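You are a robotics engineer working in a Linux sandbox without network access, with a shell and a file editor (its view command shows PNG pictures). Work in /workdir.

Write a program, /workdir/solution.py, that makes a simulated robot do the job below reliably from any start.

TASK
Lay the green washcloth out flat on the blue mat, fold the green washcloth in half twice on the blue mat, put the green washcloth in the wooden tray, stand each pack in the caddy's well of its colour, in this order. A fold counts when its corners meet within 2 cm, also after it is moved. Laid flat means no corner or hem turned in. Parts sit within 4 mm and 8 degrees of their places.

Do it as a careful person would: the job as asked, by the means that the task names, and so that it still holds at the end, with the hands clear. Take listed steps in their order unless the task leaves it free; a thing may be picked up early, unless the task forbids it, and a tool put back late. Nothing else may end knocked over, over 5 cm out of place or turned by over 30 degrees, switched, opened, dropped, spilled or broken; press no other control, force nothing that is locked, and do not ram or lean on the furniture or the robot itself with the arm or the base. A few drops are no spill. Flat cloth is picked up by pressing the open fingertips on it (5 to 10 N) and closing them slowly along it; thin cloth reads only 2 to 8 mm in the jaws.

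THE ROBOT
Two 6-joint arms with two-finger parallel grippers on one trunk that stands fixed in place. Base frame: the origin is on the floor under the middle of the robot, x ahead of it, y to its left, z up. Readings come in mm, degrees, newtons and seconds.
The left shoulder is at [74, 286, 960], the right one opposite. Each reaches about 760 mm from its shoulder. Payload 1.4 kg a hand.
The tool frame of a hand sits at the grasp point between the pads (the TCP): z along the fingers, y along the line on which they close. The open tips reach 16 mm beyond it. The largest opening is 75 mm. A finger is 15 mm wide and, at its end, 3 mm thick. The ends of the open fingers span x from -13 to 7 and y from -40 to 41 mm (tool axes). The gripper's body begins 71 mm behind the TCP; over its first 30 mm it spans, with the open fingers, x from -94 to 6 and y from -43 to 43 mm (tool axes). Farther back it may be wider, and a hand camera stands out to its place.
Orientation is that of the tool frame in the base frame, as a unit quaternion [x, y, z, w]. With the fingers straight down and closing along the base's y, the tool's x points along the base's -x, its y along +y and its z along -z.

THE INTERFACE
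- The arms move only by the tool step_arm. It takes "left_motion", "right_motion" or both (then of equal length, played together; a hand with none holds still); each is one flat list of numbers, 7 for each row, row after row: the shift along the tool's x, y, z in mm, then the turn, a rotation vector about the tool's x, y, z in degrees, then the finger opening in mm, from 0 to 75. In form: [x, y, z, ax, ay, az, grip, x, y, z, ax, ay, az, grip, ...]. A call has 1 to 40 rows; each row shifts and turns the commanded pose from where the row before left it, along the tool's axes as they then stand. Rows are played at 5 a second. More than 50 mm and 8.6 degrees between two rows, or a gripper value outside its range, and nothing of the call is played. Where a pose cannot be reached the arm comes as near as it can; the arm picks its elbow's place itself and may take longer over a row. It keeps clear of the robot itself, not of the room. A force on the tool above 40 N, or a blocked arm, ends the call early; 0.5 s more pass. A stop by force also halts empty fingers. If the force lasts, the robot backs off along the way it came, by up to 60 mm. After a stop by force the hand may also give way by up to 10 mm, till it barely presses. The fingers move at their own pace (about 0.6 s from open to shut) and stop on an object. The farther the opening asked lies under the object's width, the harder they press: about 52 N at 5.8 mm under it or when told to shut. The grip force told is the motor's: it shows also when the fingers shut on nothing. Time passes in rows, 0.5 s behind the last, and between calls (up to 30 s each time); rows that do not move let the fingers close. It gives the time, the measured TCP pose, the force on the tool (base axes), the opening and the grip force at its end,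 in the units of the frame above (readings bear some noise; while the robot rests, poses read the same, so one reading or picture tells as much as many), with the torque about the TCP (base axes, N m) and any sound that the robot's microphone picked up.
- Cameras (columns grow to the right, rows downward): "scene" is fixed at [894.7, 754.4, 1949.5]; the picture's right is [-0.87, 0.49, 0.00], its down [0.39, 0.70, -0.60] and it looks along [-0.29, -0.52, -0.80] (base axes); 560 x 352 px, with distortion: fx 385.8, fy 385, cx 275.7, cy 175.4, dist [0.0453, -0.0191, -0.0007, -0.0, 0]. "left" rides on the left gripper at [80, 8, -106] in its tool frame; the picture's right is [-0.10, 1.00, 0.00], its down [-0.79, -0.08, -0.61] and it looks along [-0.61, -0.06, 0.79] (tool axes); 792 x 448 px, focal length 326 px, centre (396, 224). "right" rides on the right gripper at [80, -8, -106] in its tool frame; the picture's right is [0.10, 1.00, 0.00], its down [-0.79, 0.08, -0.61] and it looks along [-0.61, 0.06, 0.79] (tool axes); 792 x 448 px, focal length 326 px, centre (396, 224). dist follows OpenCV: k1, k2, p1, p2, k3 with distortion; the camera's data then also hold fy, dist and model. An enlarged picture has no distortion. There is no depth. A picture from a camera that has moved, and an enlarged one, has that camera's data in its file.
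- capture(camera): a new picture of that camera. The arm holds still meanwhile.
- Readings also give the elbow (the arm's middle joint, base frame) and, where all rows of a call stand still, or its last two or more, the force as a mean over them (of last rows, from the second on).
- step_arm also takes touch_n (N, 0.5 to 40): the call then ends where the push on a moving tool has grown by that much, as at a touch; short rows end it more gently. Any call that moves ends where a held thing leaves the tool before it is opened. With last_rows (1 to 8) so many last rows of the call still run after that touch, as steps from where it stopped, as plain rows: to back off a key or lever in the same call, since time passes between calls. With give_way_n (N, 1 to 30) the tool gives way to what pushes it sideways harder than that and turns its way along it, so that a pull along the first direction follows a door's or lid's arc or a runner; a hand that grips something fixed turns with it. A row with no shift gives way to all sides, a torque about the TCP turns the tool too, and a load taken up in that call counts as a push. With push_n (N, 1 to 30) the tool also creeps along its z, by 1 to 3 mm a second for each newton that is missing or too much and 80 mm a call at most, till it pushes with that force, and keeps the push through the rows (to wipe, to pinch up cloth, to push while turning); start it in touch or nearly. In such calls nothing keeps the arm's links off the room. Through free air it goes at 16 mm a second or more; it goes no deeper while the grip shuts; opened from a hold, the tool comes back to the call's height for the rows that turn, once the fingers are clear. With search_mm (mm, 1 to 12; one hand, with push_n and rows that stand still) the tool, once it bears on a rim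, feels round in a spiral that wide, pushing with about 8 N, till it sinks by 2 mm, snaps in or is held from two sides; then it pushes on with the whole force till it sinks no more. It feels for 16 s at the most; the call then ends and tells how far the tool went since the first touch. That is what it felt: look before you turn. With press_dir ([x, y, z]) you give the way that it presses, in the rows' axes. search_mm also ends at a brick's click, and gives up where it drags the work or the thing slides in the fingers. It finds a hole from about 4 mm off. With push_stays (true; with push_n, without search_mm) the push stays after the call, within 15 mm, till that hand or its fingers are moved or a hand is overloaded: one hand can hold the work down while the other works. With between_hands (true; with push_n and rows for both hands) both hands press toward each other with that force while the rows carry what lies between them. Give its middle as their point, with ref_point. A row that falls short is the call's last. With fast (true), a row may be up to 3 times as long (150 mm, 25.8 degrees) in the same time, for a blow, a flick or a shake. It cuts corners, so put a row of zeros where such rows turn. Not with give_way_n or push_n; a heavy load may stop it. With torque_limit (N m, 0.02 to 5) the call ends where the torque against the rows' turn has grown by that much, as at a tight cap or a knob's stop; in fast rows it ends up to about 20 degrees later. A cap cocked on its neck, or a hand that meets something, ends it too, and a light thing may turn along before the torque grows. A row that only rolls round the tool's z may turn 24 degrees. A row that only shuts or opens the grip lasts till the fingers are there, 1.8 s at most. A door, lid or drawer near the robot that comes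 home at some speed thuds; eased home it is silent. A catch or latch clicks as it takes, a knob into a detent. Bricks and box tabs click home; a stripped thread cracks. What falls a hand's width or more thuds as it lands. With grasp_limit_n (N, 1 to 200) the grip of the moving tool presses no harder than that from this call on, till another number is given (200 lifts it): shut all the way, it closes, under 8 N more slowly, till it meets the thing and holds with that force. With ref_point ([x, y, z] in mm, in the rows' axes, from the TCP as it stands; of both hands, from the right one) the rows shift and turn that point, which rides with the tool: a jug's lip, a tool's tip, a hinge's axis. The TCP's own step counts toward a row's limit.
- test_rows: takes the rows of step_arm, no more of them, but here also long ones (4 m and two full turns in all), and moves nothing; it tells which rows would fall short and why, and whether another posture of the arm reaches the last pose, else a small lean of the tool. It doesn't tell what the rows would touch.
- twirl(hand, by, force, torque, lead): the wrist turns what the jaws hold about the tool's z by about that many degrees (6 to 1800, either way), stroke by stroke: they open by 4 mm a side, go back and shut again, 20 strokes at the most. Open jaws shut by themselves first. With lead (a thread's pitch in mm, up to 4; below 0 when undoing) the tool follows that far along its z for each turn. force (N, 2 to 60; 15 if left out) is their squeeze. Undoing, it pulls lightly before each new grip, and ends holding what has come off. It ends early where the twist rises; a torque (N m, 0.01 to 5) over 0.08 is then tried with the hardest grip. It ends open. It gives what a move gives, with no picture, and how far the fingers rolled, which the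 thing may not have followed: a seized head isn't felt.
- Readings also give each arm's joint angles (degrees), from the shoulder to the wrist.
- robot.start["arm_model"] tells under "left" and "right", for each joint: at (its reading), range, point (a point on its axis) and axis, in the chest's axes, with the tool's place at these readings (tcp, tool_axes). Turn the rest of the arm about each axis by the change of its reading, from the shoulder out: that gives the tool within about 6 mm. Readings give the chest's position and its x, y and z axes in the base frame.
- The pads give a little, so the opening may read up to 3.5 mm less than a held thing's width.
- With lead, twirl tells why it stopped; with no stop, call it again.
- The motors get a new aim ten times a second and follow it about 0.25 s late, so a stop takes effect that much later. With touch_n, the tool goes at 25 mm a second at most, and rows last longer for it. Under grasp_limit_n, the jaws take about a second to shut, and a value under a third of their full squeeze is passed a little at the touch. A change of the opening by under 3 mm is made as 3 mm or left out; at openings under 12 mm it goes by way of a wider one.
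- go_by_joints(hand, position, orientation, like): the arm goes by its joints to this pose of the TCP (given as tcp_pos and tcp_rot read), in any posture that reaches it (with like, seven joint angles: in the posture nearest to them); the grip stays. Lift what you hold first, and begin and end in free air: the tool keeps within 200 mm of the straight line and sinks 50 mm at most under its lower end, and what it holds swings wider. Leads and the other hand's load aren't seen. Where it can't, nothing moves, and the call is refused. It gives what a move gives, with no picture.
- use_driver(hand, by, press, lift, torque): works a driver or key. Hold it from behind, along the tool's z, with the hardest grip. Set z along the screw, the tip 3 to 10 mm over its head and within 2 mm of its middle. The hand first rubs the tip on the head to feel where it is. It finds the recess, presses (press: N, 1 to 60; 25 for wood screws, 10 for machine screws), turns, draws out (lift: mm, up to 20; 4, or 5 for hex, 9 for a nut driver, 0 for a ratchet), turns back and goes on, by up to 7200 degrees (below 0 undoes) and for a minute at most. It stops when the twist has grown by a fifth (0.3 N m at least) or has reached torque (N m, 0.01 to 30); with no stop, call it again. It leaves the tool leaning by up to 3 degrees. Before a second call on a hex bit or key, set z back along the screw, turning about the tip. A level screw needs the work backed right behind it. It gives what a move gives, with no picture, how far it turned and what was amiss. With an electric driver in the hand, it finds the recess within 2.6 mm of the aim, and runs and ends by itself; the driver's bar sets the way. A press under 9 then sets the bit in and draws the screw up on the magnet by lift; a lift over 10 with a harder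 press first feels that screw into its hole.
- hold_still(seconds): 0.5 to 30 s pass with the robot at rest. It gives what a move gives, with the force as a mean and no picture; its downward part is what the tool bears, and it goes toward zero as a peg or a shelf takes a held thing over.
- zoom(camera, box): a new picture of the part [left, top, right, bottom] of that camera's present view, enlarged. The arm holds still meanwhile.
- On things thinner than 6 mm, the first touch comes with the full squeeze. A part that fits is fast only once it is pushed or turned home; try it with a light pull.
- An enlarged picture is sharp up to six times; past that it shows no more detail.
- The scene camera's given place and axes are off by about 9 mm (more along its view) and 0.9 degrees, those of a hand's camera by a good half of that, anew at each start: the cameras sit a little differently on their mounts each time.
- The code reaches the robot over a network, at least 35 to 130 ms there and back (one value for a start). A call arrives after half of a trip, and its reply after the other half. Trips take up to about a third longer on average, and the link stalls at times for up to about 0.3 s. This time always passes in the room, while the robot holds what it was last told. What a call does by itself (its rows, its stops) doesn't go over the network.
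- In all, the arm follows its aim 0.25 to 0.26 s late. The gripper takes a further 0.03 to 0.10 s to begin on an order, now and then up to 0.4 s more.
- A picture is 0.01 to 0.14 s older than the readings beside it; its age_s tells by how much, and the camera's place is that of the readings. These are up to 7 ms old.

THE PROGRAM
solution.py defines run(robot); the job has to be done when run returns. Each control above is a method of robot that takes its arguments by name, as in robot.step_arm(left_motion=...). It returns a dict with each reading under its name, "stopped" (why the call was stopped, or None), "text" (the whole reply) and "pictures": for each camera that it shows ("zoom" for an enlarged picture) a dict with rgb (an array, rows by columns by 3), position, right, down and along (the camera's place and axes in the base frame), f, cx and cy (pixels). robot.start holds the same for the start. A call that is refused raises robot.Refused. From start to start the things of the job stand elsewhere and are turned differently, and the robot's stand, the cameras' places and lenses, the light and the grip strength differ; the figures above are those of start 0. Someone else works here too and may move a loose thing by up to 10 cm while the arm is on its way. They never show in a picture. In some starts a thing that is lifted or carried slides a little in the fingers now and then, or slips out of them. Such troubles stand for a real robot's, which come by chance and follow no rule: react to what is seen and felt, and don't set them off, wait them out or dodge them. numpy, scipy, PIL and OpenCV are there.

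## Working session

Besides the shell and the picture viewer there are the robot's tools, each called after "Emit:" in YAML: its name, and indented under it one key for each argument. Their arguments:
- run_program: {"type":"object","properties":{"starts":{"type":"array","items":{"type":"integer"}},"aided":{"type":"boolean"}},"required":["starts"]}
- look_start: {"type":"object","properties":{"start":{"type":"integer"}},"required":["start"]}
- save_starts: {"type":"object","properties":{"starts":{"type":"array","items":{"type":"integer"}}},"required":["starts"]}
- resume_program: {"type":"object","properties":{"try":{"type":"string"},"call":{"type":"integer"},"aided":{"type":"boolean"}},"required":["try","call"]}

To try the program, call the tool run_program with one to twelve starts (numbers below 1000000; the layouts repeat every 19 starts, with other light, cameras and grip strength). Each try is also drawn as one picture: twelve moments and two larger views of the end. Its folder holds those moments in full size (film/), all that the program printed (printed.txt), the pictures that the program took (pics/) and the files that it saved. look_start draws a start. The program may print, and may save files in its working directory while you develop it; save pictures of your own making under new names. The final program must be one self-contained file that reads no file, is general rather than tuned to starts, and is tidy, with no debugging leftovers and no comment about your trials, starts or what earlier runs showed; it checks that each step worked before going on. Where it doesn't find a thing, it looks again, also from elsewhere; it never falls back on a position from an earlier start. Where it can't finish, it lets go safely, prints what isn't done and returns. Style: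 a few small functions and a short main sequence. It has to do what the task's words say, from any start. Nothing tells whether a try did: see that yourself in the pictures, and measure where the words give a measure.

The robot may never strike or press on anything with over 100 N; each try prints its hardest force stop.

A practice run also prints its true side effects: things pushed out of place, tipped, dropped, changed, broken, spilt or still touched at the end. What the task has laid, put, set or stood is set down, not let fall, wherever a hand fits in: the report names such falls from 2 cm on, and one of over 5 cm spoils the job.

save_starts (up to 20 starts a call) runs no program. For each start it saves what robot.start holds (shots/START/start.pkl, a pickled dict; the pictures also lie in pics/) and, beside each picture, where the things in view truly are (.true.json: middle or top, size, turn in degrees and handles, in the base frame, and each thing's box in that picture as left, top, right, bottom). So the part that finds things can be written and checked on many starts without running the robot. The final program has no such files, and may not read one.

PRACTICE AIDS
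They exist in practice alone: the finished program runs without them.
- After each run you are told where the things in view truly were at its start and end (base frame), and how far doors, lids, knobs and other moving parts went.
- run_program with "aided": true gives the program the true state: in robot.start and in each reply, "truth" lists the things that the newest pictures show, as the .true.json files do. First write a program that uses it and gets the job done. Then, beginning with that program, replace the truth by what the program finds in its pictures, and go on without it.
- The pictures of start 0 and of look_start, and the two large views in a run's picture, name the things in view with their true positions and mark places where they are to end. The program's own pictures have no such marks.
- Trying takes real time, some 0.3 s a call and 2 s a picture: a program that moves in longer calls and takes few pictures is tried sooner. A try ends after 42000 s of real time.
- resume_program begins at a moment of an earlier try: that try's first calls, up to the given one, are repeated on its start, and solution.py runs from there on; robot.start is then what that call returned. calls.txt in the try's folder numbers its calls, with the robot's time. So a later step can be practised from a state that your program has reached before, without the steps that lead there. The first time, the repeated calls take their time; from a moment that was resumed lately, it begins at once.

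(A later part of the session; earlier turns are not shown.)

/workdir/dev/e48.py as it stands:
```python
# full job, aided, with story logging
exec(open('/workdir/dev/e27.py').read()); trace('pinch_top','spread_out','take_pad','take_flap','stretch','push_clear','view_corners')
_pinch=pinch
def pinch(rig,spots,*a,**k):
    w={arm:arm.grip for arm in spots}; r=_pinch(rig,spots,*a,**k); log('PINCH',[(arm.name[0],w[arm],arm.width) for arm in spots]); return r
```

```bash
cd /workdir; cat src/f_cloth.py
```

```text
# ---------------------------------------------------------------- laying the cloth flat

CORNER_INSET, HEM_SPAN = 22.0, 192.0
HANGING = [(280, 285), (305, 262)]      # the held hem's way, as (distance from its last place, height)
LAYING = [(255, 220), (140, 120), (55, 46), (15, 20), (15, 10)]


def flat_place(rig):
    return on_mat(rig, np.array([417, max(10, rig.mat[1] - 5)]), CLOTH + np.array([16, 40]))


def is_square(cloth):
    tips = cloth.tips()
    sides, diagonals = (norm(tips - np.roll(tips, k, 0)) for k in (1, 2))
    return cloth.area > 0.965 * CLOTH ** 2 and sides.min() > CLOTH - 18 and diagonals.min() > 1.35 * CLOTH


def lies_flat(rig, cloth):
    """Whether the cloth is a whole square, laid where and how the folds need it."""
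    return (is_square(cloth) and abs(cloth.yaw - rig.mat[2]) < 9 and norm(cloth.centre - flat_place(rig)) < 40
            and off_mat(rig, cloth.outline) < 0)


def off_mat(rig, points):
    """How far the farthest of the points lies beyond the mat's edge."""
    return (np.abs((points - rig.mat[:2]) @ turn('z', rig.mat[2])[:2, :2]) - MAT_SIZE / 2).max()


def both_hands(rig, points, way, width):
    """How awkward it is for the hands to pinch a left and a right point, infinite if they cannot, and their spots."""
    yaw = heading(points[0] - points[1]) - 90
    effort, spots = abs(yaw) / 3, {}
    if abs(yaw) > 62 or points[:, 0].min() < rig.mat[0] - MAT_SIZE[0] / 2 - 15:
        return np.inf, None
    for arm, point in zip(rig.arms, points):
        R = leaning(arm, point, PINCH_HEIGHTS, yaw - 10 * arm.side * way, most=45)
        if R is None or clearance(tip_pose(point, TABLE, R), width, cloth_blocks(rig)) < 9:
            return np.inf, None
        effort, spots[arm] = effort + 0.6 * tilt_of(R), (point, R)
    return effort, spots


def hem_spots(rig, corners, way):
    """The same for the corners of the near (way is 1) or the far (-1) hem."""
    yaw = heading(corners[0] - corners[1]) - 90
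    return both_hands(rig, corners + 15 * way * toward(yaw) + np.outer([-10, 10], toward(yaw + 90)), way, 48)


def hem_doubt(cloth, first, last):
    """How unlike a whole hem the outline is from one of its corners to another; infinite if it cannot be one."""
    (i, _, blunt), (j, _, blunter) = first, last
    hem = np.roll(cloth.outline, -i, 0)[:(j - i) % len(cloth.outline) + 1]
    axes = turn('z', heading(hem[-1] - hem[0]))[:2, :2]
    chord, bow = norm(hem[-1] - hem[0]), np.abs((hem - hem[0]) @ axes[:, 1]).max()
    sticks_out = np.abs((cloth.outline - (hem[0] + hem[-1]) / 2) @ axes[:, 0]).max() - CLOTH / 2
    if 236 < 2 * len(hem) < 285 and chord > 220 and bow < 30 and sticks_out < 32 and max(blunt, blunter) < 70:
        return blunt + blunter + bow + 2 * max(0, sticks_out - 8)
    return np.inf


def hem_plans(rig, cloth):
    """Hems that lie open along the outline, as (cost, their left and right corner, way)."""
    for first, last in itertools.permutations(cloth.corners(), 2):
        doubt, corners = hem_doubt(cloth, first, last), cloth.outline[[first[0], last[0]]]
        way = 1 if corners[0, 1] > corners[1, 1] else -1
        if doubt < np.inf:
            yield doubt + hem_spots(rig, corners[::way], way)[0], corners[::way], way


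def take_hem(rig, corners, way):
    """Pinch both corners of a hem after a close look at each; tells whether both hands hold."""
    yaw, spots = heading(corners[0] - corners[1]) - 90, hem_spots(rig, corners, way)[1]
    if spots is None:
        return False
    hover(rig, spots, 48)
    for arm, corner in zip(rig.arms, corners):
        seen = free_corner(rig.look(arm), yaw + arm.side * (90 + 45 * way), corner, 45)
        if seen is not None:
            spots[arm] = spots[arm][0] + seen - corner, spots[arm][1]
    return pinch(rig, spots, corners.mean(0)) or set_down(rig, rig.arms)


def hang_up(rig, span, way, place, stops=(), rest=6):
    """Lift what both hands hold to over a place, turning it square to the mat."""
    left, right = (arm.tip[:2] for arm in rig.arms)
    start, turned, yaw = (left + right) / 2, heading(left - right) - 90, rig.mat[2]
    lift = [(start + (place - start) * part, turned + wrap(yaw - turned) * part, 70 + 215 * part) for part in np.linspace(0, 1, 5)]
    return carry_hem(rig, span, way, lift + list(stops), rest=rest)


def spread_out(rig, way, span=HEM_SPAN, hanging=False):
    """Let the cloth hang still from both hands, and lay it on the mat by drawing it after them."""
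    trail, yaw = way * toward(rig.mat[2]), rig.mat[2]
    hem = flat_place(rig) - trail * CLOTH / 2 + toward(yaw + 90) * max(0, span - HEM_SPAN) / 2
    hang, lay = ([(hem + trail * out, yaw, up) for out, up in stops] for stops in (HANGING, LAYING))
    hung = carry_hem(rig, span, way, hang, rest=6) if hanging else hang_up(rig, span, way, hem + 150 * trail, hang)
    if not (hung and carry_hem(rig, span, way, lay, 30)):
        return set_down(rig, rig.arms)
    let_go(rig, rig.arms, 40, hem)
    return True


def stretch_plans(rig, cloth):
    """Pairs of far-apart corners to stretch a folded cloth by, as (cost, left and right point, spots or None)."""
    for first, last in itertools.combinations(cloth.corners(), 2):
        points = np.array(sorted((cloth.outline[k] + 34 * inward for k, inward, _ in (first, last)), key=lambda p: -p[1]))
        if norm(points[0] - points[1]) > 168:
            doubt = min(hem_doubt(cloth, first, last), hem_doubt(cloth, last, first),
                        170 + first[2] + last[2] - 0.3 * norm(points[0] - points[1]))
            effort, spots = both_hands(rig, points, 1, NARROW)
            yield doubt + min(effort, 70), points, spots


def stretch(rig, spots):
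    """Take the top layer at two spots, pull it taut in the air, shake it out and lay it down."""
    hover(rig, spots, NARROW)
    if not pinch_top(rig, spots):
        return set_down(rig, rig.arms)
    span, yaw = norm(rig.left.tip - rig.right.tip), rig.mat[2]
    place = np.array([370, flat_place(rig)[1] + 25])
    held = hang_up(rig, span, 1, place, rest=2)
    while held and span < 310 and (rig.right.force - rig.left.force)[:2] @ toward(yaw + 90) < 10:
        span += 15
        held = carry_hem(rig, span, 1, [(place, yaw, 285)], rest=2)
    span = max(168, span - 15)
    shake = [(place + side * toward(yaw), yaw, 285) for side in (40, -40) * 4]
    return held and carry_hem(rig, span, 1, shake, 44) and spread_out(rig, 1, span, True) or set_down(rig, rig.arms)


def prospect(rig, centre, goal):
    """The effort of taking a near hem once the cloth has been drawn to a goal, where it trails as a square, more or less."""
    efforts = []
    for shift, turned in (([0, 0], 0), ([-20, 0], 7), ([20, 0], -7), ([0, -20], -7), ([0, 20], 7)):
        axis = heading(goal - centre) + turned
        square = rectangle(goal + shift - 150 * toward(axis), (CLOTH, CLOTH), axis + 45)
        to_tray = norm(np.linspace(square, np.roll(square, 1, 0), 5) - rig.tray.centre).min()
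        effort = min(hem_spots(rig, square[[k - 1, k]], 1)[0] for k in range(4))
        efforts.append(min(effort, 100) + 0.5 * max(0, 0.6 * TRAY - to_tray))
    return np.mean(efforts)


def is_stack(cloth):
    return 0.8 * cloth.size.prod() < cloth.area < 0.6 * CLOTH ** 2


def grips_on(rig, cloth):
    """Where to pinch the cloth, as (point, the way inward, doubt, opening); a narrow pinch takes a stack's top layer alone."""
    if is_stack(cloth):     # its free corners are nearest to the left arm
        inwards = [toward(cloth.yaw + angle) for angle in (45, 135, -135, -45)]
        return [(tip + 38 * inward, inward, 0.3 * norm(tip - rig.left.base[:2]), NARROW) for tip, inward in zip(cloth.tips(), inwards)]
    return ([(cloth.outline[k] + CORNER_INSET * inward, inward, blunt, 50) for k, inward, blunt in cloth.corners()]
            + [(p + 25 * unit(cloth.centre - p), unit(cloth.centre - p), 130, 50) for p in cloth.outline[::40]])


def drag_plans(rig, cloth):
    """Ways to draw the cloth out by a corner, onto the mat or back off it, as (cost, hand, spot, opening, last pose)."""
    blocks = cloth_blocks(rig)
    goals = [rig.mat[:2] + offset for offset in itertools.product(range(-150, 181, 30), range(-120, 91, 30))]
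    goals = [(goal, prospect(rig, cloth.centre, goal)) for goal in goals if 280 < goal[0] < 640]
    goals = sorted(goals, key=lambda goal: goal[1])[:24] + [(np.array([max(340, rig.mat[0] - 110), rig.mat[1] + 400]), 90)]
    for (point, inward, blunt, width), arm in itertools.product(grips_on(rig, cloth), rig.arms):
        for awkward, R in hand_poses(arm, point, PINCH_HEIGHTS, heading(inward), blocks, width, 45, 180)[:1]:
            for goal, dearer in goals:
                against = abs(wrap(heading(goal - point) - heading(point - cloth.centre)))
                cost = blunt + dearer + 0.3 * against + max(0, against - 80) + 0.4 * max(0, 320 - norm(goal - point))
                yaw = yaw_of(R) + np.clip(wrap(heading(cloth.centre - goal) - heading(inward)), -45, 45)
                for later, last in hand_poses(arm, goal, [TABLE + 12], yaw, blocks, 30, 90)[:1]:
                    later += 3 * max(0, tilt_of(last) - 36)
                    yield cost + 0.6 * awkward + 0.3 * later, arm, (point, R), width, tip_pose(goal, TABLE + 28, last)


def drag(rig, arm, spot, width, last, high):
    """Draw the cloth low over the table, where it springs open as it trails; a stack is first hung up."""
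    hover(rig, {arm: spot}, width)
    if not (pinch_top if width == NARROW else pinch)(rig, {arm: spot}):
        return set_down(rig, [arm])
    point, R = spot
    way = np.linspace(at(point, TRAY_TOP), at(last[0], TRAY_TOP), 30)
    high = high or min(block.distance(way).min() for block in cloth_blocks(rig)[1:]) < 25
    if not (rig.move({arm: [tip_pose(point, TABLE + (240 if high else 28), R)]}) and rig.swing({arm: last}, 25, 0)):
        return set_down(rig, [arm])
    rig.move({arm: [shifted(arm.aim, -UP * 16)]}, rest=1)
    let_go(rig, [arm])
    return True


def lay_flat(rig):
    """Draw or stretch the cloth open until a hem can be taken, and lay it out by that; gives its outline."""
    chance, tried = np.random.default_rng(0), []

    def cheapest(plans):
        return min((plan for plan in plans if plan[0] < np.inf), default=None,
                   key=lambda plan: plan[0] + chance.normal(0, min(4 * len(tried), 20)))

    def repeated(count, *kinds):
        return sum(kind in kinds for kind in tried[-count:]) == count

    while len(tried) < 30:
        cloth = see_cloth(rig)
        share, slid = cloth.area / CLOTH ** 2, tried[-1:] == ['slide']
        if lies_flat(rig, cloth):
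            return cloth
        hems = hem_plans(rig, cloth) if share > 0.6 and not repeated(6 if share > 0.9 else 4, 1, -1) else ()
        hem = cheapest((cost + 80 * (tried[-1:] == [way]), corners, way) for cost, corners, way in hems)
        pairs = stretch_plans(rig, cloth) if (tried or is_stack(cloth)) and not repeated(3, 'stretch') else ()
        pair = cheapest(plan for plan in pairs if plan[-1] or not slid)
        if is_square(cloth) and not slid and slide(rig, cloth, flat_place(rig), rig.mat[2] - cloth.yaw):
            tried.append('slide')
        elif hem:
            tried.append(hem[-1])
            take_hem(rig, *hem[1:]) and spread_out(rig, hem[-1])
        elif pair and pair[-1]:
            tried.append('stretch')
            stretch(rig, pair[-1])
        elif pair and slide(rig, cloth, flat_place(rig), wrap(90 - heading(pair[1][0] - pair[1][1]), 180)):
            tried.append('slide')
        else:
            tried.append('drag')
            plan = cheapest(drag_plans(rig, cloth))
            plan and drag(rig, *plan[1:], high=len(tried) > 1 and share < 0.6 or is_stack(cloth))
    raise GiveUp('the washcloth could not be laid flat')


# ---------------------------------------------------------------- folding it and putting it away

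PEEKS = [(115, 100), (92, 82)], [(72, 70)], [(58, 63)]      # the held hem's way back, with a look after each part
TOP_LAYER_SHIFT = 6.5       # leftward; the second fold takes it up
SQUEEZE_TILT, LAYING_TILT = 18, 30      # an upright hand shears the pad's layers, a flatter one misses the lowest
PAD_INSET, PAD_OPENING = 22.0, 44
FLAP_GRIP, FLAP_FOOT, FLAP_RISE, FLAP_OPENING = np.array([38.0, 19]), np.array([44.0, -38.5]), 78.0, 58


def fold_once(rig, cloth):
    """Hang the cloth up by its near corners, lay its free half away from the robot and bring them back onto the free hem."""
    yaw = cloth.yaw
    if not take_hem(rig, cloth.tips()[[3, 0]], 1):
        return False
    left, right = (arm.tip[:2] for arm in rig.arms)
    hem = (left + right) / 2

    def carry(*stops, toe=1, step=25.0):
        return carry_hem(rig, norm(left - right), toe, [(hem + out * toward(yaw), yaw, up) for out, up in stops], step)

    carry((5, 120))
    for toe, stops in itertools.product((1, -2.5, -1, -2.5), PEEKS):
        if stops is PEEKS[0]:       # a corner may turn under as it lands; it hangs otherwise from hands turned outward
            carry((-25, 270), (-20, 240), (35, 197), (105, 135), toe=toe)
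        if not carry(*stops):
            return set_down(rig, rig.arms)
        free = free_hem(rig, yaw)
        if free and (free[0] - hem) @ toward(yaw) < 75:
            break
    else:
        return spread_out(rig, 1) and False
    hem, yaw = free
    carry((36, 48))
    hem, yaw = free_hem(rig, yaw) or free
    hem = hem + TOP_LAYER_SHIFT * toward(yaw + 90)
    carry((16, 30), (4.5, 14), step=12)
    rig.settle(rig.arms, 1.5, 1)
    let_go(rig, rig.arms, 40, hem)
    return True


def free_hem(rig, yaw):
    """The middle and the heading of the hem that lies under the two hands; None unless both its corners show."""
    left = free_corner(rig.look(rig.left), yaw + 135, rig.left.tip, 130)
    right = None if left is None else free_corner(rig.look(rig.right), yaw - 135, rig.right.tip, 130)
    if right is not None and -6 < norm(left - right) - CLOTH < 10:
        return (left + right) / 2, heading(left - right) - 90
    return None


def flap_plan(rig, right, left):
    """The better hand to carry a strip's near right corner onto its near left: (cost, hand, first spot, last spot)."""
    yaw, plans = heading(left - right) - 90, [(np.inf, None, None, None)]
    axes = turn('z', yaw)[:2, :2]
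    for arm in rig.arms:
        start, goal = right + axes @ FLAP_GRIP, left + axes @ FLAP_FOOT
        first = leaning(arm, start, PINCH_HEIGHTS, yaw, most=48, roll=7)      # the outer finger reaches down to the mat
        pitch = 0 if first is None else max(0, int(np.degrees(np.arcsin(abs(first[2, 0])))) - 4)      # pitching drags the lower half
        last = leaning(arm, goal, (TABLE + 15, TABLE + 100), yaw, pitch, 48, roll=-50)
        spots = (start, first), (goal, last)
        if all(R is not None and clearance(tip_pose(p, TABLE + 15, R), FLAP_OPENING, cloth_blocks(rig)) > 4 for p, R in spots):
            plans.append((max(72 * abs(first[2, 0]), 93 * abs(last[2, 0])) + 8 * (arm is rig.right), arm, *spots))
    return min(plans, key=lambda plan: plan[0])


def strip_places(rig, strip):
    """Where on the mat the strip could lie for its fold, as (cost, centre, yaw)."""
    for x, y, yaw in itertools.product(range(-140, 41, 20), range(-20, 41, 12), range(-30, 31, 10)):
        box = rectangle(rig.mat[:2] + [x, y], strip.size, yaw)
        if off_mat(rig, box) < -6:
            effort = 12 + 0.05 * norm(box.mean(0) - strip.centre) + 0.2 * abs(yaw - strip.yaw)
            yield flap_plan(rig, box[0], box[3])[0] + effort, box.mean(0), yaw


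def take_flap(rig, arm, strip, spot):
    """Pinch the strip's right end after a close look at it; tells whether both its layers are held."""
    hover(rig, {arm: spot}, FLAP_OPENING)
    fit = realign(strip, rig.look(arm), strip.squared(-135), 100)
    held = fit is not None and pinch(rig, {arm: (spot[0] + fit[:2], spot[1])}, strip.centre) and arm.width > ONE_HELD
    return held or set_down(rig, [arm])


def fold_again(rig, strip):
    """Carry the strip's right end over to its left, leaning the hand so that the flap springs open flat."""
    right, left = strip.squared(-135), strip.squared(135)
    cost, arm, spot, end = flap_plan(rig, right, left)
    cost = np.inf if off_mat(rig, strip.outline) > 2 else cost
    if cost > 26:
        better, centre, yaw = min(strip_places(rig, strip), key=lambda place: place[0])
        if better < cost and slide(rig, strip, centre, yaw - strip.yaw):
            return False
    if arm is None or not take_flap(rig, arm, strip, spot):
        return False
    first, (goal, last) = spot[1], end
    foot = goal - left + 14 * toward(strip.yaw) * (toward(strip.yaw) @ (last - first)[:2, 2])      # pitching swings the flap's end
    start = arm.tip[:2]

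    def arc(parts, moved):
        poses, turned = [], turn('z', moved[2])
        for part in parts:
            R = turned @ between((start, first), (start, last), part)[1]
            point = start + (left + moved[:2] + turned[:2, :2] @ foot - start) * (1 - np.cos(np.pi * part)) / 2
            poses.append((at(point, TABLE + 18 + FLAP_RISE * np.sin(np.pi * part)) - R @ TIP, R))
        return rig.move({arm: poses}, 15, rest=1) and holds(arm)

    if not arc(np.linspace(0.1, 0.8, 8), at(15 * unit(right - left), 0)):
        return set_down(rig, [arm])
    moved = np.zeros(3)
    for look in range(4):       # the lower half may slide a little with each move of the flap
        fit = realign(strip, rig.look(arm), left, 100, moved)
        change, moved = (0, moved) if fit is None else (norm((fit - moved)[:2]), fit)
        if look and change < 3:
            break
        arc([0.91], moved)
    arc([1], moved)
    rig.settle([arm], 1.5, 1)
    slip_out(rig, arm, 36)
    return True


def tray_plans(rig, arm):
    """Ways to end with the pad inside the tray, as (cost, the way from the held corner across the pad, last pose)."""
    tray, blocks = rig.tray, cloth_blocks(rig)
    for off, nearer, z in itertools.product(range(-45, 46, 5), (0, 12, 24), range(2, 42, 6)):
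        yaw = arm.bearing(tray.centre) + off
        middle = tray.centre - toward(arm.bearing(tray.centre)) * nearer
        corners = (rectangle(middle, (120, 120), yaw + 45) - tray.centre) @ turn('z', tray.yaw)[:2, :2]
        room, point = TRAY / 2 - 5 - np.abs(corners).max(), middle - toward(yaw) * (85 - PAD_INSET)
        R = leaning(arm, point, [TRAY_FLOOR + z], yaw, LAYING_TILT, 62) if room > 8 else None
        if R is not None and clearance(tip_pose(point, TRAY_FLOOR + z, R), PAD_OPENING, blocks) > 6:
            yield 1.2 * z + 0.6 * tilt_of(R) - room + 0.1 * abs(off), toward(yaw), tip_pose(point, TRAY_FLOOR + z, R)


def nearest_in_reach(arm, pose, most_tilt):
    for back in range(0, 300, 8):
        nearer = shifted(pose, -back * at(toward(arm.bearing(pose[0])), 0))
        R = leaning(arm, nearer[0] + nearer[1] @ TIP, [nearer[0][2]], yaw_of(pose[1]), int(tilt_of(pose[1])), most_tilt)
        if R is not None:
            return tip_pose(nearer[0] + nearer[1] @ TIP, nearer[0][2], R)
    return pose


def view_corners(rig, pad):
    """Hover over where the cloth's four corners lie: that place, the hand's orientation and how far left each visible tip is."""
    arm, inward, corner = rig.left, toward(pad.yaw - 45), pad.squared(135)
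    corner = corner + inward * ((pad.tip(pad.yaw + 135) - corner) @ inward)
    for lean in sorted(range(0, 40, 3), key=lambda lean: abs(lean - SQUEEZE_TILT)):
        spot = corner + PAD_INSET * inward, facing(pad.yaw - 45, lean)
        poses = [tip_pose(spot[0], z, spot[1]) for z in PINCH_HEIGHTS]
        if all(arm.reaches(pose) and clearance(pose, 75, cloth_blocks(rig)) > 9 for pose in poses):
            hover(rig, {arm: spot}, 75)
            tips = tips_near(close_look(rig, arm, ring(corner, 48, TABLE + 8)), corner, 36)
            return corner, spot[1], (tips - corner) @ toward(pad.yaw + 45)
    return None


def take_pad(rig, arm, pad):
    """Squeeze the cloth's four corners and lift them; tells whether all of them came along."""
    corner, R, tips = view_corners(rig, pad)
    fit, inward = realign(pad, rig.look(arm), corner, 100), toward(pad.yaw - 45)
    corner = corner + np.clip(min(tips, default=-7) + 4, -12, 4) * toward(pad.yaw + 45)     # the lowest corner lies rightmost
    point = corner + PAD_INSET * inward
    if fit is None or norm(fit[:2]) > 20 or not pinch(rig, {arm: (point, R)}, layers=4):
        return set_down(rig, [arm])
    rig.move({arm: [tip_pose(point, TABLE + 50, R)]}, 15, rest=1)
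    view = rig.look(arm)
    if not holds(arm) or sample(is_cloth(view), view.pixels(ring(corner + 14 * inward, 8, ONE_LAYER[0]))).mean() > 0.3:
        rig.move({arm: [tip_pose(point, TABLE + 5, R)]}, 10)
        let_go(rig, [arm], PAD_OPENING)
        return False
    return rig.move({arm: [tip_pose(point + 50 * inward, TABLE + 215, R)]}, 15)


def into_tray(rig, pad):
    """Carry the pad by its four corners, and lay it in the tray by drawing it back."""
    arm = rig.left
    see_tray(rig)
    plan = min(tray_plans(rig, arm), key=lambda plan: plan[0], default=None)
    if plan is None:
        raise GiveUp('the wooden tray is out of reach')
    _, across, last = plan
    if not take_pad(rig, arm, pad):
        return False
    lay = [nearest_in_reach(arm, shifted(last, at(across * out, up)), 66) for out, up in ((130, 200), (130, 115), (50, 35))]
    if not (holds(arm) and rig.swing({arm: lay[0]}, 20) and holds(arm)
            and rig.move({arm: lay[1:] + [last]}, 15, rest=1)):
        return set_down(rig, [arm])
    arm.grip = arm.width
    rig.set_grip([arm], PAD_OPENING, rows=10)
    above = shifted(last, UP * 70)
    rig.move({arm: [shifted(last, UP * 12 - 15 * last[1][:, 2]), shifted(above, -30 * last[1][:, 2])]}, 12)
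    arm.grip = 0.0
    rig.move({arm: [above, tip_pose(last[0] + last[1] @ TIP, TRAY_FLOOR + 10, last[1]), above]}, 10)      # smooths the ridge that the fingers left
    return True


def is_strip(rig, cloth):
    return cloth.fills([115, 240], [150, 288], 32) and cloth.area > 0.488 * CLOTH ** 2


def is_pad(rig, cloth):
    """Whether the cloth is folded twice, within reach, and with its corners together."""
    seen = cloth.fills(115, 158, 28) and view_corners(rig, cloth)
    return bool(seen) and max(seen[2], default=0) - min(seen[2], default=0) < 17.5 and is_smooth(rig.look(rig.left), cloth)


def is_in_tray(rig, cloth):
    return cloth.fills(112, 175, 45) and norm(cloth.centre - rig.tray.centre) < 50


def put_cloth_away(rig):
    """Lay the cloth flat, fold it twice and put it in the tray; a step that fails is repeated, or all is begun anew."""
    steps = (fold_once, fold_again, into_tray)
    states = ((lies_flat, ONE_LAYER), (is_strip, TWO_LAYERS), (is_pad, FOUR_LAYERS), (is_in_tray, FOUR_LAYERS))
    done, cloth = 0, lay_flat(rig)
    for _ in range(24):
        went = steps[done](rig, cloth)
        done += went
        cloth = see_cloth(rig, states[done][1])
        if not states[done][0](rig, cloth):
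            done, cloth = 0, lay_flat(rig)
        if done == len(steps):
            return
    raise GiveUp('the washcloth could not be folded and put in the tray')
```

```bash
cd /workdir; cat src/d_pinch.py src/e_clothsight.py
```

```text
# ---------------------------------------------------------------- handling the cloth

HOVER = TABLE + 75
PINCH_HEIGHTS = (TABLE - 5, HOVER)
NARROW, ONE_HELD = 30, 4.8      # an opening that takes only a stack's top layer, and the most that one layer reads


def on_mat(rig, ideal, size):
    """The place nearest to the ideal one where a rectangle of this size lies well within the mat."""
    axes, room = turn('z', rig.mat[2])[:2, :2], (MAT_SIZE - size) / 2 - 12
    return rig.mat[:2] + axes @ np.clip((ideal - rig.mat[:2]) @ axes, -room, room)


def cloth_blocks(rig):
    """What the hands keep clear of while they work on the cloth: the packs' side of the table and the tray's walls."""
    walls = [Block(rig.tray.centre + (TRAY / 2 - 3) * toward(rig.tray.yaw + k), TRAY_TOP, (6, TRAY), rig.tray.yaw + k)
             for k in range(0, 360, 90)]
    return [Block(rig.mat[:2] + 485 * toward(rig.mat[2] - 90), 855, (1500, 600), rig.mat[2])] + walls


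def holds(arm):
    return arm.grip == 0 and arm.width > 0.9


def softness(arm, point):
    """By how many mm an arm yields to a newton from below."""
    return np.clip((norm(point - arm.base[:2]) / 330) ** 1.6, 0.5, 1.6)


def press(rig, spots, layers):
    """Lower the fingertips onto so many layers until each hand presses with about 7 N; gives the heights aimed at."""
    heights = {arm: MAT_TOP + 2.5 * layers - 5 * softness(arm, p) for arm, (p, _) in spots.items()}
    for _ in range(4):
        rig.move({arm: [tip_pose(p, heights[arm], R)] for arm, (p, R) in spots.items()}, 7)
        if all(arm.force[2] > 6.2 for arm in spots):
            break
        for arm, (p, _) in spots.items():
            heights[arm] -= np.clip((7.5 - arm.force[2]) * softness(arm, p), 0, 4)
    return heights


def hover(rig, spots, width):
    """Bring open hands over their spots, each given as (point, orientation); an idle hand is parked first."""
    for arm in rig.arms:
        if arm not in spots and norm(arm.aim[0] - parked(arm)[0]) > 30:
            rig.swing({arm: parked(arm)})
        arm.grip = width if arm in spots else arm.grip
    return rig.swing({arm: tip_pose(p, HOVER, R) for arm, (p, R) in spots.items()})


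def work_jaws(rig, arms, width, rows, still=None):
    """Open or shut the jaws slowly; given a point, the finger nearer to it stays in its place."""
    if still is None:
        return rig.set_grip(arms, width, rows)
    ends = {}
    for arm in arms:
        jaws = at(arm.aim[1][:, 1], 0) * np.sign(arm.aim[1][:2, 1] @ (still - arm.tip[:2]))
        ends[arm] = [shifted(arm.aim, jaws * (arm.width - max(width, 5)) / 2)]
    travel = max(norm(end[0] - arm.aim[0]) for arm, (end,) in ends.items())
    return rig.move(ends, travel / rows + 0.01, rest=1, grip=width)


def pinch(rig, spots, still=None, layers=1):
    """Press the open fingertips on the cloth, close them slowly and ease off; tells whether all hands hold."""
    rig.move({arm: [tip_pose(p, TABLE + 28, R)] for arm, (p, R) in spots.items()}, 20, rest=2)
    rig.settle(spots, 2.0, 1)
    press(rig, spots, layers)
    if not work_jaws(rig, spots, 0, 12, still):
        rig.set_grip(spots, 0, rows=2)
    rig.move({arm: [tip_pose(arm.tip, TABLE + 14, R)] for arm, (_, R) in spots.items()}, 8)
    return all(holds(arm) for arm in spots)


def let_go(rig, arms, width=30.0, still=None):
    work_jaws(rig, arms, width, 4, still)
    rig.move({arm: [shifted(arm.aim, UP * 25), shifted(arm.aim, UP * max(30, HOVER + 35 - arm.tip[2]))] for arm in arms}, 15)


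def pinch_top(rig, spots, still=None):
    """Pinch a stack's top layer alone, wider where a hand misses it and narrower where it catches more."""
    widths, arms = dict.fromkeys(spots, NARROW), list(spots)
    for change in (5, 4, 3, 3, 0):
        pinch(rig, spots, still, 3)
        spots = {arm: spot for arm, spot in spots.items() if not holds(arm) or arm.width > ONE_HELD}
        if not spots or not change:
            return all(holds(arm) for arm in arms)
        for arm in spots:
            widths[arm] += -change if holds(arm) else change
            let_go(rig, [arm], widths[arm], still)


def slip_out(rig, arm, width):
    """Open a leaning hand without pressing its lower finger down, and draw it back along its fingers."""
    jaws = arm.aim[1][:, 1]
    arm.grip = width
    rig.move({arm: [shifted(arm.aim, jaws * np.clip(3 * jaws[2], -1, 1) * (width - arm.width) / 2)]}, 4, rest=2)
    back = -35 * arm.aim[1][:, 2]
    rig.move({arm: [shifted(arm.aim, back * [1.3, 1.3, 1]), shifted(arm.aim, back + UP * 60)]}, 12)


def set_down(rig, arms):
    """After a miss or a slip: take the empty hands away, and lay down what the others still hold."""
    for arm in sorted(arms, key=holds):
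        if holds(arm) and arm.tip[2] > TABLE + 35:
            spot = on_mat(rig, np.array([350, 130 * arm.side]), 100)
            rig.swing({arm: tip_pose(spot, TABLE + 20, facing(arm.bearing(spot)))}, 22)
        let_go(rig, [arm], max(30.0, arm.grip))
        rig.swing({arm: parked(arm)})
    return False


def carry_hem(rig, span, way, stops, step=25.0, rest=1):
    """Carry a hem with both hands, so far apart, through stops given as its (middle, yaw, height over the table)."""
    routes = {arm: [] for arm in rig.arms}
    try:
        for arm, (middle, yaw, height) in itertools.product(rig.arms, stops):
            point, R = middle + arm.side * span / 2 * toward(yaw + 90), facing(yaw - 10 * arm.side * way)
            lean = tilt_of(arm.leaned(tip_pose(point, TABLE + height, R))[1])     # lifts the cloth's edge, and so all of it
            routes[arm].append(tip_pose(point, TABLE + height - 1.4 * lean * np.clip(height / 200 - 0.2, 0, 1), R))
        return rig.move(routes, step, rest) and all(holds(arm) for arm in rig.arms)
    except GiveUp:
        return False


def slide(rig, cloth, goal, turned):
    """Press the open fingertips on the cloth, and slide it to a goal while turning it by so many degrees."""
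    plans, long = [], turn('z', cloth.yaw)[:2, cloth.size.argmax()] * cloth.size.max()
    for arm, along, off in itertools.product(rig.arms, (0, -0.14, 0.14, -0.27, 0.27), range(-60, 61, 15)):
        ends = cloth.centre + along * long, goal + along * turn('z', turned)[:2, :2] @ long
        yaw = arm.bearing(cloth.centre) + off - turned / 2
        Rs = [leaning(arm, point, PINCH_HEIGHTS, yaw + part * turned, most=48) for part, point in enumerate(ends)]
        if all(R is not None and clearance(tip_pose(point, TABLE, R), 70, cloth_blocks(rig)) > 9 for point, R in zip(ends, Rs)):
            plans.append((max(map(tilt_of, Rs)) + 80 * abs(along) + 0.1 * abs(off), arm, ends, Rs))
    if not plans:
        return False
    _, arm, ends, Rs = min(plans, key=lambda plan: plan[0])
    hover(rig, {arm: (ends[0], Rs[0])}, 70)
    height = press(rig, {arm: (ends[0], Rs[0])}, 2)[arm]
    last = tip_pose(ends[1], height + 7 * (softness(arm, ends[0]) - softness(arm, ends[1])), Rs[1])
    rig.move({arm: [last]}, 10, rest=1)
    rig.move({arm: [shifted(last, UP * 25), shifted(last, UP * 100)]}, 15)
    return True


# ---------------------------------------------------------------- seeing the cloth and the tray

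CLOTH, TRAY, TRAY_TOP, TRAY_FLOOR = 254.0, 205.0, TABLE + 40, TABLE + 5
ONE_LAYER, TWO_LAYERS, FOUR_LAYERS = (TABLE + 4,), (TABLE + 7,), (TABLE + 6, TABLE + 16)    # heights of the outline


def is_cloth(view):
    red, green, blue = cv2.split(cv2.GaussianBlur(view.rgb, (0, 0), 0.8).astype(float))
    return green - np.maximum(red, blue) > 0.15 * green + 2


def is_tray(view):
    red, _, blue = cv2.split(cv2.GaussianBlur(view.rgb, (0, 0), 1.0) + 1.0)
    warmth = np.log(red / blue)
    warmth -= np.median(np.r_[0, warmth[is_wood(view)]])
    return morph(morph((warmth > 0.21) & (warmth < 0.7) & view.coloured(26, 16, 20), cv2.MORPH_CLOSE, 5), cv2.MORPH_OPEN, 5)


class Shape:
    """An outline on the table, counter-clockwise, with the smallest rectangle round it."""

    def __init__(self, outline, levels, unseen):
        self.levels, self.unseen = levels, unseen
        self.area = cv2.contourArea(outline.astype(np.float32), oriented=True)
        outline, self.area = outline[::1 if self.area > 0 else -1], abs(self.area)
        run = np.r_[0, np.cumsum(norm(np.diff(outline, axis=0)))]
        self.outline = np.array([np.interp(np.arange(0, run[-1], 2.0), run, part) for part in outline.T]).T
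        centre, size, yaw = cv2.minAreaRect(self.outline.astype(np.float32))
        self.centre, self.yaw = np.array(centre), wrap(yaw, 90)
        self.size = np.array(size if abs(wrap(yaw, 180)) < 45 else size[::-1])
        self.box = rectangle(self.centre, self.size, self.yaw)      # near right, far right, far left, near left

    def angles(self, reach):
        """The inner angle at each point, between the chords to the points so many mm before and after it."""
        before, after = (np.roll(self.outline, k * reach // 2, 0) - self.outline for k in (1, -1))
        return (heading(before.T) - heading(after.T)) % 360

    def corners(self):
        """The outline's corners in their order, as (index, the way inward, how unlike a cloth's own corner it is)."""
        fine, wide = self.angles(10), self.angles(28)
        both, found = fine + wide, []
        for k in np.nonzero((both == minimum_filter1d(both, 21, mode='wrap')) & (wide < 132))[0]:
            flanks = self.outline[[k - 17, (k + 17) % len(both)]] - self.outline[k]
            found.append((k, unit(unit(flanks).sum(0)), max(0, fine[k] - 100) + abs(wide[k] - 85)))
        return found

    def tip(self, outward):
        return self.outline[(self.outline @ toward(outward)).argmax()]

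    def squared(self, outward):
        """The corner of the box round that part of the outline which lies farthest in a heading from the shape's own."""
        axes, signs = turn('z', self.yaw)[:2, :2], np.sign(toward(outward))
        part = self.outline[norm(self.outline - self.tip(self.yaw + outward)) < 40]
        return axes @ (signs * (part @ axes * signs).max(0))

    def tips(self):
        """The outline's points that lie farthest toward the box's corners."""
        return np.array([self.tip(self.yaw + angle) for angle in (-135, -45, 45, 135)])

    def fills(self, low, high, slack):
        """Whether it is a rectangle with sides in these ranges, whose corners lack no more than the slack."""
        lacking = max(norm(self.outline - corner).min() for corner in self.box)
        return bool(np.all((self.size > low) & (self.size < high)) and lacking < slack and not len(self.unseen))


def shapes(rig, views, is_thing, levels):
    """The things of one colour to the left of the packs, the largest first; each part is taken from the best picture."""
    step, layers = 2.0, []
    grids = np.array([level_grid(rig.mat[:2] - [330, 200], rig.mat[:2] + [420, 660], step, z) for z in levels])
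    for view in views:
        thing = is_thing(view)
        shown = seen_on(view, ~hidden_by_hand(view, 18) | thing & ~hidden_by_hand(view, 0), grids).all(0)
        layers.append((shown, shown * sample(thing, view.pixels(grids)).min(0)))
    known, cover = np.zeros(grids.shape[1:3], bool), np.zeros(grids.shape[1:3])
    for shown, thing in sorted(layers, key=lambda layer: -layer[1].sum()):
        known, cover = known | shown, np.where(known, cover, thing)
    cover, found = cv2.GaussianBlur(cover, (0, 0), 0.6), []
    for cells in outlines(cover > 0.5, 4000 / step ** 2):
        cut = sample(morph(~known, cv2.MORPH_DILATE, 5), cells) > 0.5
        outline = grids[0, 0, 0, :2] + step * sharpen_outline(cells, cover, 2.0)[0][:, ::-1]
        found.append(Shape(outline, levels, outline[cut & (cut.sum() > 3)]))
    return found


def best_view(rig, arm, points):
    """The pose from which a camera sees most of the points past shut or open fingers, from as steeply as may be."""
    view, opened = (blank_view(arm, parked(arm), width) for width in (0, 75))
    free, (place, axes) = ~hidden_by_hand(view, 18) | ~hidden_by_hand(opened, 18), arm.camera_mount(arm.errors)
    middle, options = (points.min(0) + points.max(0)) / 2, []
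    for off, tilt, ahead, aside in itertools.product(range(-90, 91, 30), range(-30, 41, 10), (22, 28, 34), (-18, 0, 18)):
        R = facing(arm.bearing(middle) + off, tilt)
        ray, view.axes = R @ turn('y', -ahead) @ turn('x', aside)[:, 2], R @ axes
        for height in (280, 320, 360, 400, 440) if ray[2] < -0.5 else ():
            view.place = middle + ray * height / ray[2]
            pixels = view.pixels(points)
            columns, rows = pixels[view.inside(pixels, 6)].astype(int).T
            cost = np.degrees(np.arccos(-ray[2])) + 0.02 * height + 0.04 * abs(off) + 0.1 * abs(aside)
            options.append((cost - 160 * free[rows, columns].sum() / len(points), (view.place - R @ place, R)))
    for _, pose in sorted(options, key=lambda option: option[0]):
        if pose[0][0] > 225 and arm.side * pose[0][1] > -90 and arm.reaches(pose, 5) and clearance(pose, 75, []) > 40:
            return pose
    raise GiveUp('a part of the table cannot be looked at')


def ring(centre, radius, z):
    return np.array([at(centre + radius * toward(angle), z) for angle in range(0, 360, 10)])


def see(rig, find, places, radius):
    """Look at places in turn until find gives a shape, and then from as many sides as it takes to see all of it."""
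    arm, views, places = rig.left, [], list(places)
    wanted = ring(places.pop(0), radius, TABLE)
    for _ in range(len(places) + 4):
        arm.grip = 0.0
        rig.swing({arm: best_view(rig, arm, wanted), rig.right: parked(rig.right)})
        for width in (0, 75):
            if width:
                rig.set_grip([arm], width, rows=4)
            views.append(rig.look(arm))
            shape = find(views)
            if shape is not None and not len(shape.unseen):
                return shape
        if shape is not None:
            wanted = np.concatenate([ring(point, 45, TABLE)[::6] for point in shape.unseen[::1 + len(shape.unseen) // 12]]
                                    + [ring(shape.centre, shape.size.mean() / 2, TABLE)])
        elif places:
            wanted = ring(places.pop(0), radius, TABLE)
    return shape


def table_places(rig):
    return [rig.mat[:2] + offset for offset in ([0, 0], [-60, 340], [200, 300], [80, 520])]


def see_cloth(rig, levels=ONE_LAYER):
    def find(views):
        return next(iter(shapes(rig, views, is_cloth, levels)), None)

    rough = find([View(rig.robot.capture(camera='scene')['pictures']['scene'])])
    places = table_places(rig) if rough is None else [rough.centre] + table_places(rig)
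    cloth = see(rig, find, places, 190 if rough is None else min(190, norm(rough.size) / 2 + 20))
    if cloth is None:
        raise GiveUp('the washcloth was not found')
    return cloth


def fit_tray(shape):
    """How much of the tray's square an outline follows at best, and that square."""
    def score(fits):
        out = np.array([np.abs((shape.outline - fit[:2]) @ turn('z', fit[2])[:2, :2]).max(1) for fit in fits]) - TRAY / 2
        return np.sum(1 / (1 + (out / 5) ** 2), 1) / (2 * TRAY)

    fit, share = max((climb(score, [*shape.centre, shape.yaw + off], [12, 12, 4], 5) for off in (-20, 0, 20)),
                     key=lambda fit: fit[1])
    return share, Shape(rectangle(fit[:2], (TRAY, TRAY), fit[2])[[0, 1, 2, 3, 0]], shape.levels, shape.unseen[:0])


def tray_in(rig, views):
    """The tray's square, or else a brown shape that is not all seen and may be a part of it."""
    found = [shape for shape in shapes(rig, views, is_tray, (TABLE + 3, TRAY_TOP - 2)) if shape.size.max() < 1.7 * TRAY]
    share, square = max(map(fit_tray, found), key=lambda fit: fit[0], default=(0, None))
    return square if share > 0.66 else next((shape for shape in found if len(shape.unseen)), None)


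def see_tray(rig, views=()):
    rough = tray_in(rig, views) or rig.tray
    places = ([rough.centre] if rough else []) + table_places(rig)[::-1]
    tray = see(rig, lambda views: tray_in(rig, views), places, 165)
    if tray is None or len(tray.unseen):
        raise GiveUp('the wooden tray was not found')
    rig.tray = tray


def cloth_edges(view, z):
    """Where a picture's green edges lie if they are at the height z, and which of its pixels are free of the hand."""
    free = ~hidden_by_hand(view, 12)
    edges = np.concatenate([np.zeros((0, 2))] + outlines(is_cloth(view), 300))
    return view.on_level(edges[view.inside(edges, 2) & (sample(free, edges) > 0.5)], z)[:, :2], free


def free_corner(view, outward, near, radius):
    """The tip of the square corner that sticks out farthest in a heading, near a point; None if there is none."""
    edges, _ = cloth_edges(view, ONE_LAYER[0])
    edges = edges[norm(edges - near[:2]) < radius]
    if len(edges) < 50:
        return None
    tip = edges[(edges @ toward(outward)).argmax()]
    flanks = edges[np.abs(norm(edges - tip) - 15) < 3] - tip
    sides = wrap(heading(flanks.T) - outward + 180)
    if not (sides > 0).any() or not (sides < 0).any() or not 72 < sides.max() - sides.min() < 108:
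        return None
    return tip


def tips_near(view, point, radius):
    """The sharp tips of the cloth's outline near a point, in an enlarged picture."""
    found = [Shape(view.on_level(edge, TABLE + 8)[:, :2], (), ()) for edge in outlines(is_cloth(view), 5000)]
    tips = np.concatenate([np.zeros((0, 2))] + [shape.outline[shape.angles(4) < 125] for shape in found])
    return tips[norm(tips - point) < radius]


def is_smooth(view, pad):
    """Whether a picture shows no hem turned back across the pad's top."""
    grid = level_grid(24 - pad.size / 2, pad.size / 2 - 24, 1.0, 0) @ turn('z', pad.yaw).T + at(pad.centre, TABLE + 25)
    shade = sample(cv2.GaussianBlur(np.log(view.rgb[..., 1] + 8.0), (0, 0), 1.2), view.pixels(grid))
    return np.sum((np.hypot(*np.gradient(shade)) > 0.09) & seen_on(view, ~hidden_by_hand(view, 8), grid)) < 150


def realign(cloth, view, point, radius, guess=np.zeros(3)):
    """How the outline near a point must shift and turn to lie on the edges that a picture shows; None if it won't."""
    edges, free = cloth_edges(view, cloth.levels[0])
    near = cloth.outline[norm(cloth.outline - point) < radius]
    near = near[seen_on(view, free, np.c_[near, np.full(len(near), cloth.levels[0])])] - point
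    if len(edges) < 20 or len(near) < 12:
        return None
    tree = cKDTree(edges)

    def score(fits):
        moved = np.array([near @ turn('z', fit[2])[:2, :2].T + fit[:2] for fit in fits])
        gaps = tree.query(point + moved, distance_upper_bound=40)[0]
        return np.mean(1 / (1 + (gaps / 3) ** 2), 1) - norm((fits - guess) * [0.002, 0.002, 0.004])

    fit, agreement = climb(score, guess, [7, 7, 2], 6)
    return fit if agreement > 0.42 else None
```

```bash
cd /workdir; cat runs/118_start50/log.txt | head -80; ls runs/118_start50/pics | wc -l; cat dev/mont.py; cat dev/e55.py
```

```text
  #1 t=2.6 rt=1.7 step_arm 10  l:[303.0, 381.9, 1004.9] F[0.1, -0.1, -1.0] w75.1 r:[302.0, -381.5, 1004.2] F[-0.2, 0.2, 0.0] w75.1
  #2 t=4.2 rt=1.0 step_arm 3  l:[302.8, 381.7, 1003.9] F[-1.1, -0.4, -0.5] w0.0
  #3 t=8.6 rt=2.9 step_arm 19  l:[472.0, 151.5, 966.8] F[-1.9, 0.3, -0.2] w0.0
  #4 t=8.6 rt=0.9 capture  {'camera': 'left'}
  #5 t=10.6 rt=1.3 step_arm 7  l:[434.8, 32.0, 906.9] F[-2.0, 0.7, -0.9] w0.0
  #6 t=10.6 rt=0.6 capture  {'camera': 'left'}
  #7 t=13.1 rt=1.6 step_arm 9  l:[300.8, 126.4, 1006.9] F[0.9, -0.6, 0.2] w0.0
  #8 t=13.1 rt=0.8 capture  {'camera': 'left'}
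  #9 t=15.5 rt=1.5 step_arm 9  l:[347.0, -34.5, 907.8] F[1.0, -1.2, 0.3] w0.0
  #10 t=15.5 rt=0.8 capture  {'camera': 'left'}
  #11 t=17.1 rt=1.1 step_arm 5  l:[399.4, -25.7, 900.0] F[1.0, -1.1, -0.6] w0.0
  #12 t=17.1 rt=0.6 capture  {'camera': 'left'}
  #13 t=18.7 rt=1.0 step_arm 4  l:[395.2, -38.6, 835.8] F[-1.3, 0.8, 0.6] w75.1
  #14 t=18.7 rt=0.8 capture  {'camera': 'left'}
  #15 t=18.7 rt=0.6 zoom  {'camera': 'left', 'box': [270, 140, 530, 287]}
  #16 t=20.2 rt=0.9 step_arm 3  l:[395.0, -36.2, 930.6] F[-1.5, 2.3, 0.2] w75.1
  #17 t=24.4 rt=2.7 step_arm 18  l:[302.6, 381.8, 1005.5] F[0.9, 0.2, -0.2] w75.1
  #18 t=27.2 rt=1.7 step_arm 3  r:[302.4, -381.0, 1004.4] F[0.2, -0.4, -0.6] w0.0
  #19 t=31.1 rt=2.5 step_arm 17  r:[461.5, -177.1, 964.8] F[-1.1, -0.6, -0.2] w0.0
  #20 t=31.1 rt=0.9 capture  {'camera': 'right'}
  #21 t=33.2 rt=1.3 step_arm 7  r:[445.2, -100.3, 904.3] F[-0.5, 0.3, 0.5] w0.0
  #22 t=33.2 rt=0.6 capture  {'camera': 'right'}
  #23 t=35.7 rt=1.6 step_arm 9  r:[311.1, -182.7, 1003.9] F[-0.3, 1.3, 0.4] w0.0
  #24 t=35.7 rt=0.8 capture  {'camera': 'right'}
  #25 t=38.1 rt=1.7 step_arm 8  r:[356.3, -38.5, 906.9] F[0.0, -0.1, 0.7] w0.0
  #26 t=38.1 rt=0.7 capture  {'camera': 'right'}
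  #27 t=40.0 rt=1.2 step_arm 6  r:[423.9, -49.1, 897.6] F[1.2, 0.2, 0.5] w0.0
  #28 t=40.0 rt=0.6 capture  {'camera': 'right'}
  #29 t=41.4 rt=1.0 step_arm 4  r:[413.5, -50.7, 835.8] F[-0.7, 0.4, 0.2] w74.4
  #30 t=41.4 rt=0.8 capture  {'camera': 'right'}
  #31 t=41.4 rt=0.5 zoom  {'camera': 'right', 'box': [270, 140, 530, 287]}
  #32 t=42.7 rt=0.8 step_arm 3  r:[413.5, -52.5, 922.9] F[2.9, 0.9, 0.8] w74.4
  #33 t=46.3 rt=2.3 step_arm 15  r:[303.3, -379.9, 1004.7] F[-1.4, 0.9, -1.0] w74.4
  #34 t=54.2 rt=4.9 step_arm 17  l:[414.1, 474.9, 973.6] F[-1.0, -0.1, -0.5] w0.0 r:[296.6, -383.9, 1001.5] F[-1.1, 1.0, 0.3] w74.4
  #35 t=54.2 rt=0.8 capture  {'camera': 'left'}
  #36 t=56.1 rt=1.2 step_arm 5  l:[414.5, 475.0, 974.0] F[-0.3, 0.1, 0.3] w74.7
  #37 t=56.1 rt=0.6 capture  {'camera': 'left'}
  #38 t=57.4 rt=0.8 go_by_joints  {'hand': 'right', 'position': [298.0020137787702, -384.7155866456365, 1001.4021943504551], 'orientation': [-0.012922404326876085, 0.9888089136828188, -0.008378844159072897, 0.14839049382751793]}
  #39 t=61.7 rt=2.7 step_arm 18  l:[541.5, 294.3, 949.2] F[2.6, -0.9, 1.1] w0.0 r:[297.0, -384.3, 1001.3] F[-1.3, 0.9, -0.6] w74.4
  #40 t=61.7 rt=0.7 capture  {'camera': 'left'}
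MAT [477.7 -49.1   0.3] TRAY S([687.3, 274.4] [205.0, 205.0] yaw -22.5 a 0.65 u 0) [684.7 274.9] -113.0
CHECKPOINT lay_flat1 40
  #41 t=61.7 rt=0.7 capture  {'camera': 'scene'}
  #42 t=62.9 rt=0.6 go_by_joints  {'hand': 'left', 'position': [540.3865251865938, 292.85326879933524, 945.8351648846024], 'orientation': [-0.01525545129262968, 0.9880896021159151, -0.0035100026211719246, 0.1530813159006358]}
  #43 t=67.7 rt=3.0 step_arm 21  l:[388.3, 356.3, 972.2] F[-0.5, -0.4, 0.1] w0.0 r:[296.4, -384.2, 1001.0] F[-0.9, 0.5, 0.4] w74.4
  #44 t=67.7 rt=0.7 capture  {'camera': 'left'}
  #45 t=70.2 rt=1.5 step_arm 5  l:[388.5, 356.2, 972.3] F[-0.4, -0.6, -0.2] w75.1
  #46 t=70.2 rt=0.6 capture  {'camera': 'left'}
SEE 1 S([387.8, 301.5] [201.8, 208.8] yaw 15.2 a 0.44 u 0) views 2 lack 69.4 fill 0.679 [[472, 337], [465, 250], [446, 217], [267, 373]] [752.0, 743.0, 756.0, 749.0] 0.4 spread 237
  #47 t=93.4 rt=12.1 step_arm 14  l:[430.8, 223.7, 832.8] F[0.9, -0.4, 0.5] w50.0
  #48 t=94.9 rt=1.1 step_arm 5  l:[425.9, 223.4, 785.2] F[-1.2, 0.3, -0.2] w50.0
  #49 t=96.3 rt=0.8 step_arm 4  l:[430.0, 222.0, 784.6] F[1.2, -0.7, -0.2] w50.0
  #50 t=97.8 rt=2.0 step_arm 5  l:[429.1, 221.0, 756.5] F[-0.7, 0.3, 4.6] w50.0
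  #51 t=98.5 rt=1.9 step_arm 1  l:[429.0, 220.9, 756.4] F[-0.4, -0.1, 6.0] w50.0
  #52 t=99.3 rt=2.2 step_arm 1  l:[429.0, 221.0, 756.4] F[-1.1, -0.3, 6.3] w50.0
  #53 t=107.4 rt=20.5 step_arm 13  l:[430.2, 221.5, 756.0] F[0.8, 0.0, 6.9] w3.0
  #54 t=108.6 rt=3.4 step_arm 3  l:[431.8, 220.7, 770.9] F[1.0, 0.2, -1.0] w3.0
pinch ({left:([431.9, 221.7] R(-28,0))}) -> True
PINCH [('l', 50, 3.0)]
  #55 t=109.3 rt=2.1 step_arm 1  l:[432.1, 221.9, 786.2] F[1.4, -0.8, -0.7] w3.0
  #56 t=112.7 rt=10.4 step_arm 14  l:[507.3, -96.0, 785.8] F[-4.5, 2.4, 0.4] w3.0
  #57 t=113.7 rt=3.1 step_arm 2  l:[505.8, -95.1, 766.2] F[0.3, -1.6, 0.4] w3.0
  #58 t=120.4 rt=18.0 step_arm 5  l:[504.6, -95.3, 763.6] F[-1.5, 0.9, 0.2] w30.0
  #59 t=122.5 rt=5.1 step_arm 8  l:[508.4, -94.2, 871.5] F[-1.6, 1.9, -0.5] w30.0
drag (left ([431.9, 221.7] R(-28,0)) 50 ([505.1, -100.8, 785.0] R(-73,33))) -> True
  #60 t=122.5 rt=0.5 capture  {'camera': 'scene'}
  #61 t=125.9 rt=2.2 step_arm 13  l:[378.6, 122.7, 954.9] F[-0.8, 0.7, -0.3] w0.0 r:[297.3, -384.0, 1001.0] F[-0.4, -0.1, -0.1] w74.4
  #62 t=125.9 rt=0.5 capture  {'camera': 'left'}
  #63 t=127.7 rt=1.1 step_arm 5  l:[378.8, 122.4, 955.7] F[-0.4, 0.8, -0.4] w74.7
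  #64 t=127.7 rt=0.5 capture  {'camera': 'left'}
  #65 t=132.8 rt=3.2 step_arm 21  l:[401.8, 92.4, 929.3] F[-1.8, 1.5, -0.6] w0.0 r:[297.3, -384.0, 1001.0] F[0.8, 0.9, -0.2] w74.4
  #66 t=132.8 rt=0.6 capture  {'camera': 'left'}
SEE 2 S([489.4, 53.9] [265.2, 256.5] yaw -35.8 a 0.80 u 0) views 3 lack 84.8 fill 0.758 [[461, 231], [584, 76], [522, -121], [315, 23]] [744.0, 745.0, 744.0, 744.0] 0.76 spread 357
  #67 t=133.7 rt=0.5 go_by_joints  {'hand': 'left', 'position': [402.4885653148289, 91.35395579776235, 932.4037428674088], 'orientation': [0.8474183589267319, 0.46310782950237767, 0.22007005771905533, -0.13777675022678182]}
  #68 t=137.9 rt=2.7 step_arm 18  l:[468.0, 216.2, 832.0] F[-1.5, 0.8, -0.6] w48.5 r:[333.2, 31.0, 837.3] F[1.1, 0.5, 0.2] w48.5
  #69 t=137.9 rt=0.6 capture  {'camera': 'left'}
free_corner (100.57 [462.2, 229.8] 45) -> [461.9, 232.1]
  #70 t=137.9 rt=0.4 capture  {'camera': 'right'}
free_corner (-169.43 [318.8, 20.6] 45) -> [317.1, 24.2]
  #71 t=139.6 rt=1.1 step_arm 5  l:[465.1, 218.0, 783.6] F[-0.3, 0.1, 0.0] w48.5 r:[327.6, 32.3, 788.8] F[-0.8, -0.4, -0.7] w48.5
300
import sys, cv2, numpy as np
def mont(files, cols, out, scale=1.0, labels=None):
    ims=[cv2.imread(f) if isinstance(f,str) else f for f in files]
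    ims=[cv2.resize(i,None,fx=scale,fy=scale,interpolation=cv2.INTER_AREA if scale<1 else cv2.INTER_CUBIC) for i in ims]
    h=max(i.shape[0] for i in ims); w=max(i.shape[1] for i in ims)
    rows=(len(ims)+cols-1)//cols
    o=np.zeros((rows*h,cols*w,3),np.uint8)
    for k,i in enumerate(ims):
        r,c=divmod(k,cols); o[r*h:r*h+i.shape[0],c*w:c*w+i.shape[1]]=i
        l=labels[k] if labels else (files[k] if isinstance(files[k],str) else str(k))
        cv2.putText(o,str(l)[-38:],(c*w+3,r*h+14),0,0.45,(0,255,255),1)
    cv2.imwrite(out,o)
if __name__=='__main__':
    mont(sys.argv[4:],int(sys.argv[2]),sys.argv[1],float(sys.argv[3]))
# full job, aided, story logging, pad verdicts
exec(open('/workdir/dev/e48.py').read()); trace('is_pad','is_smooth','is_in_tray')
```

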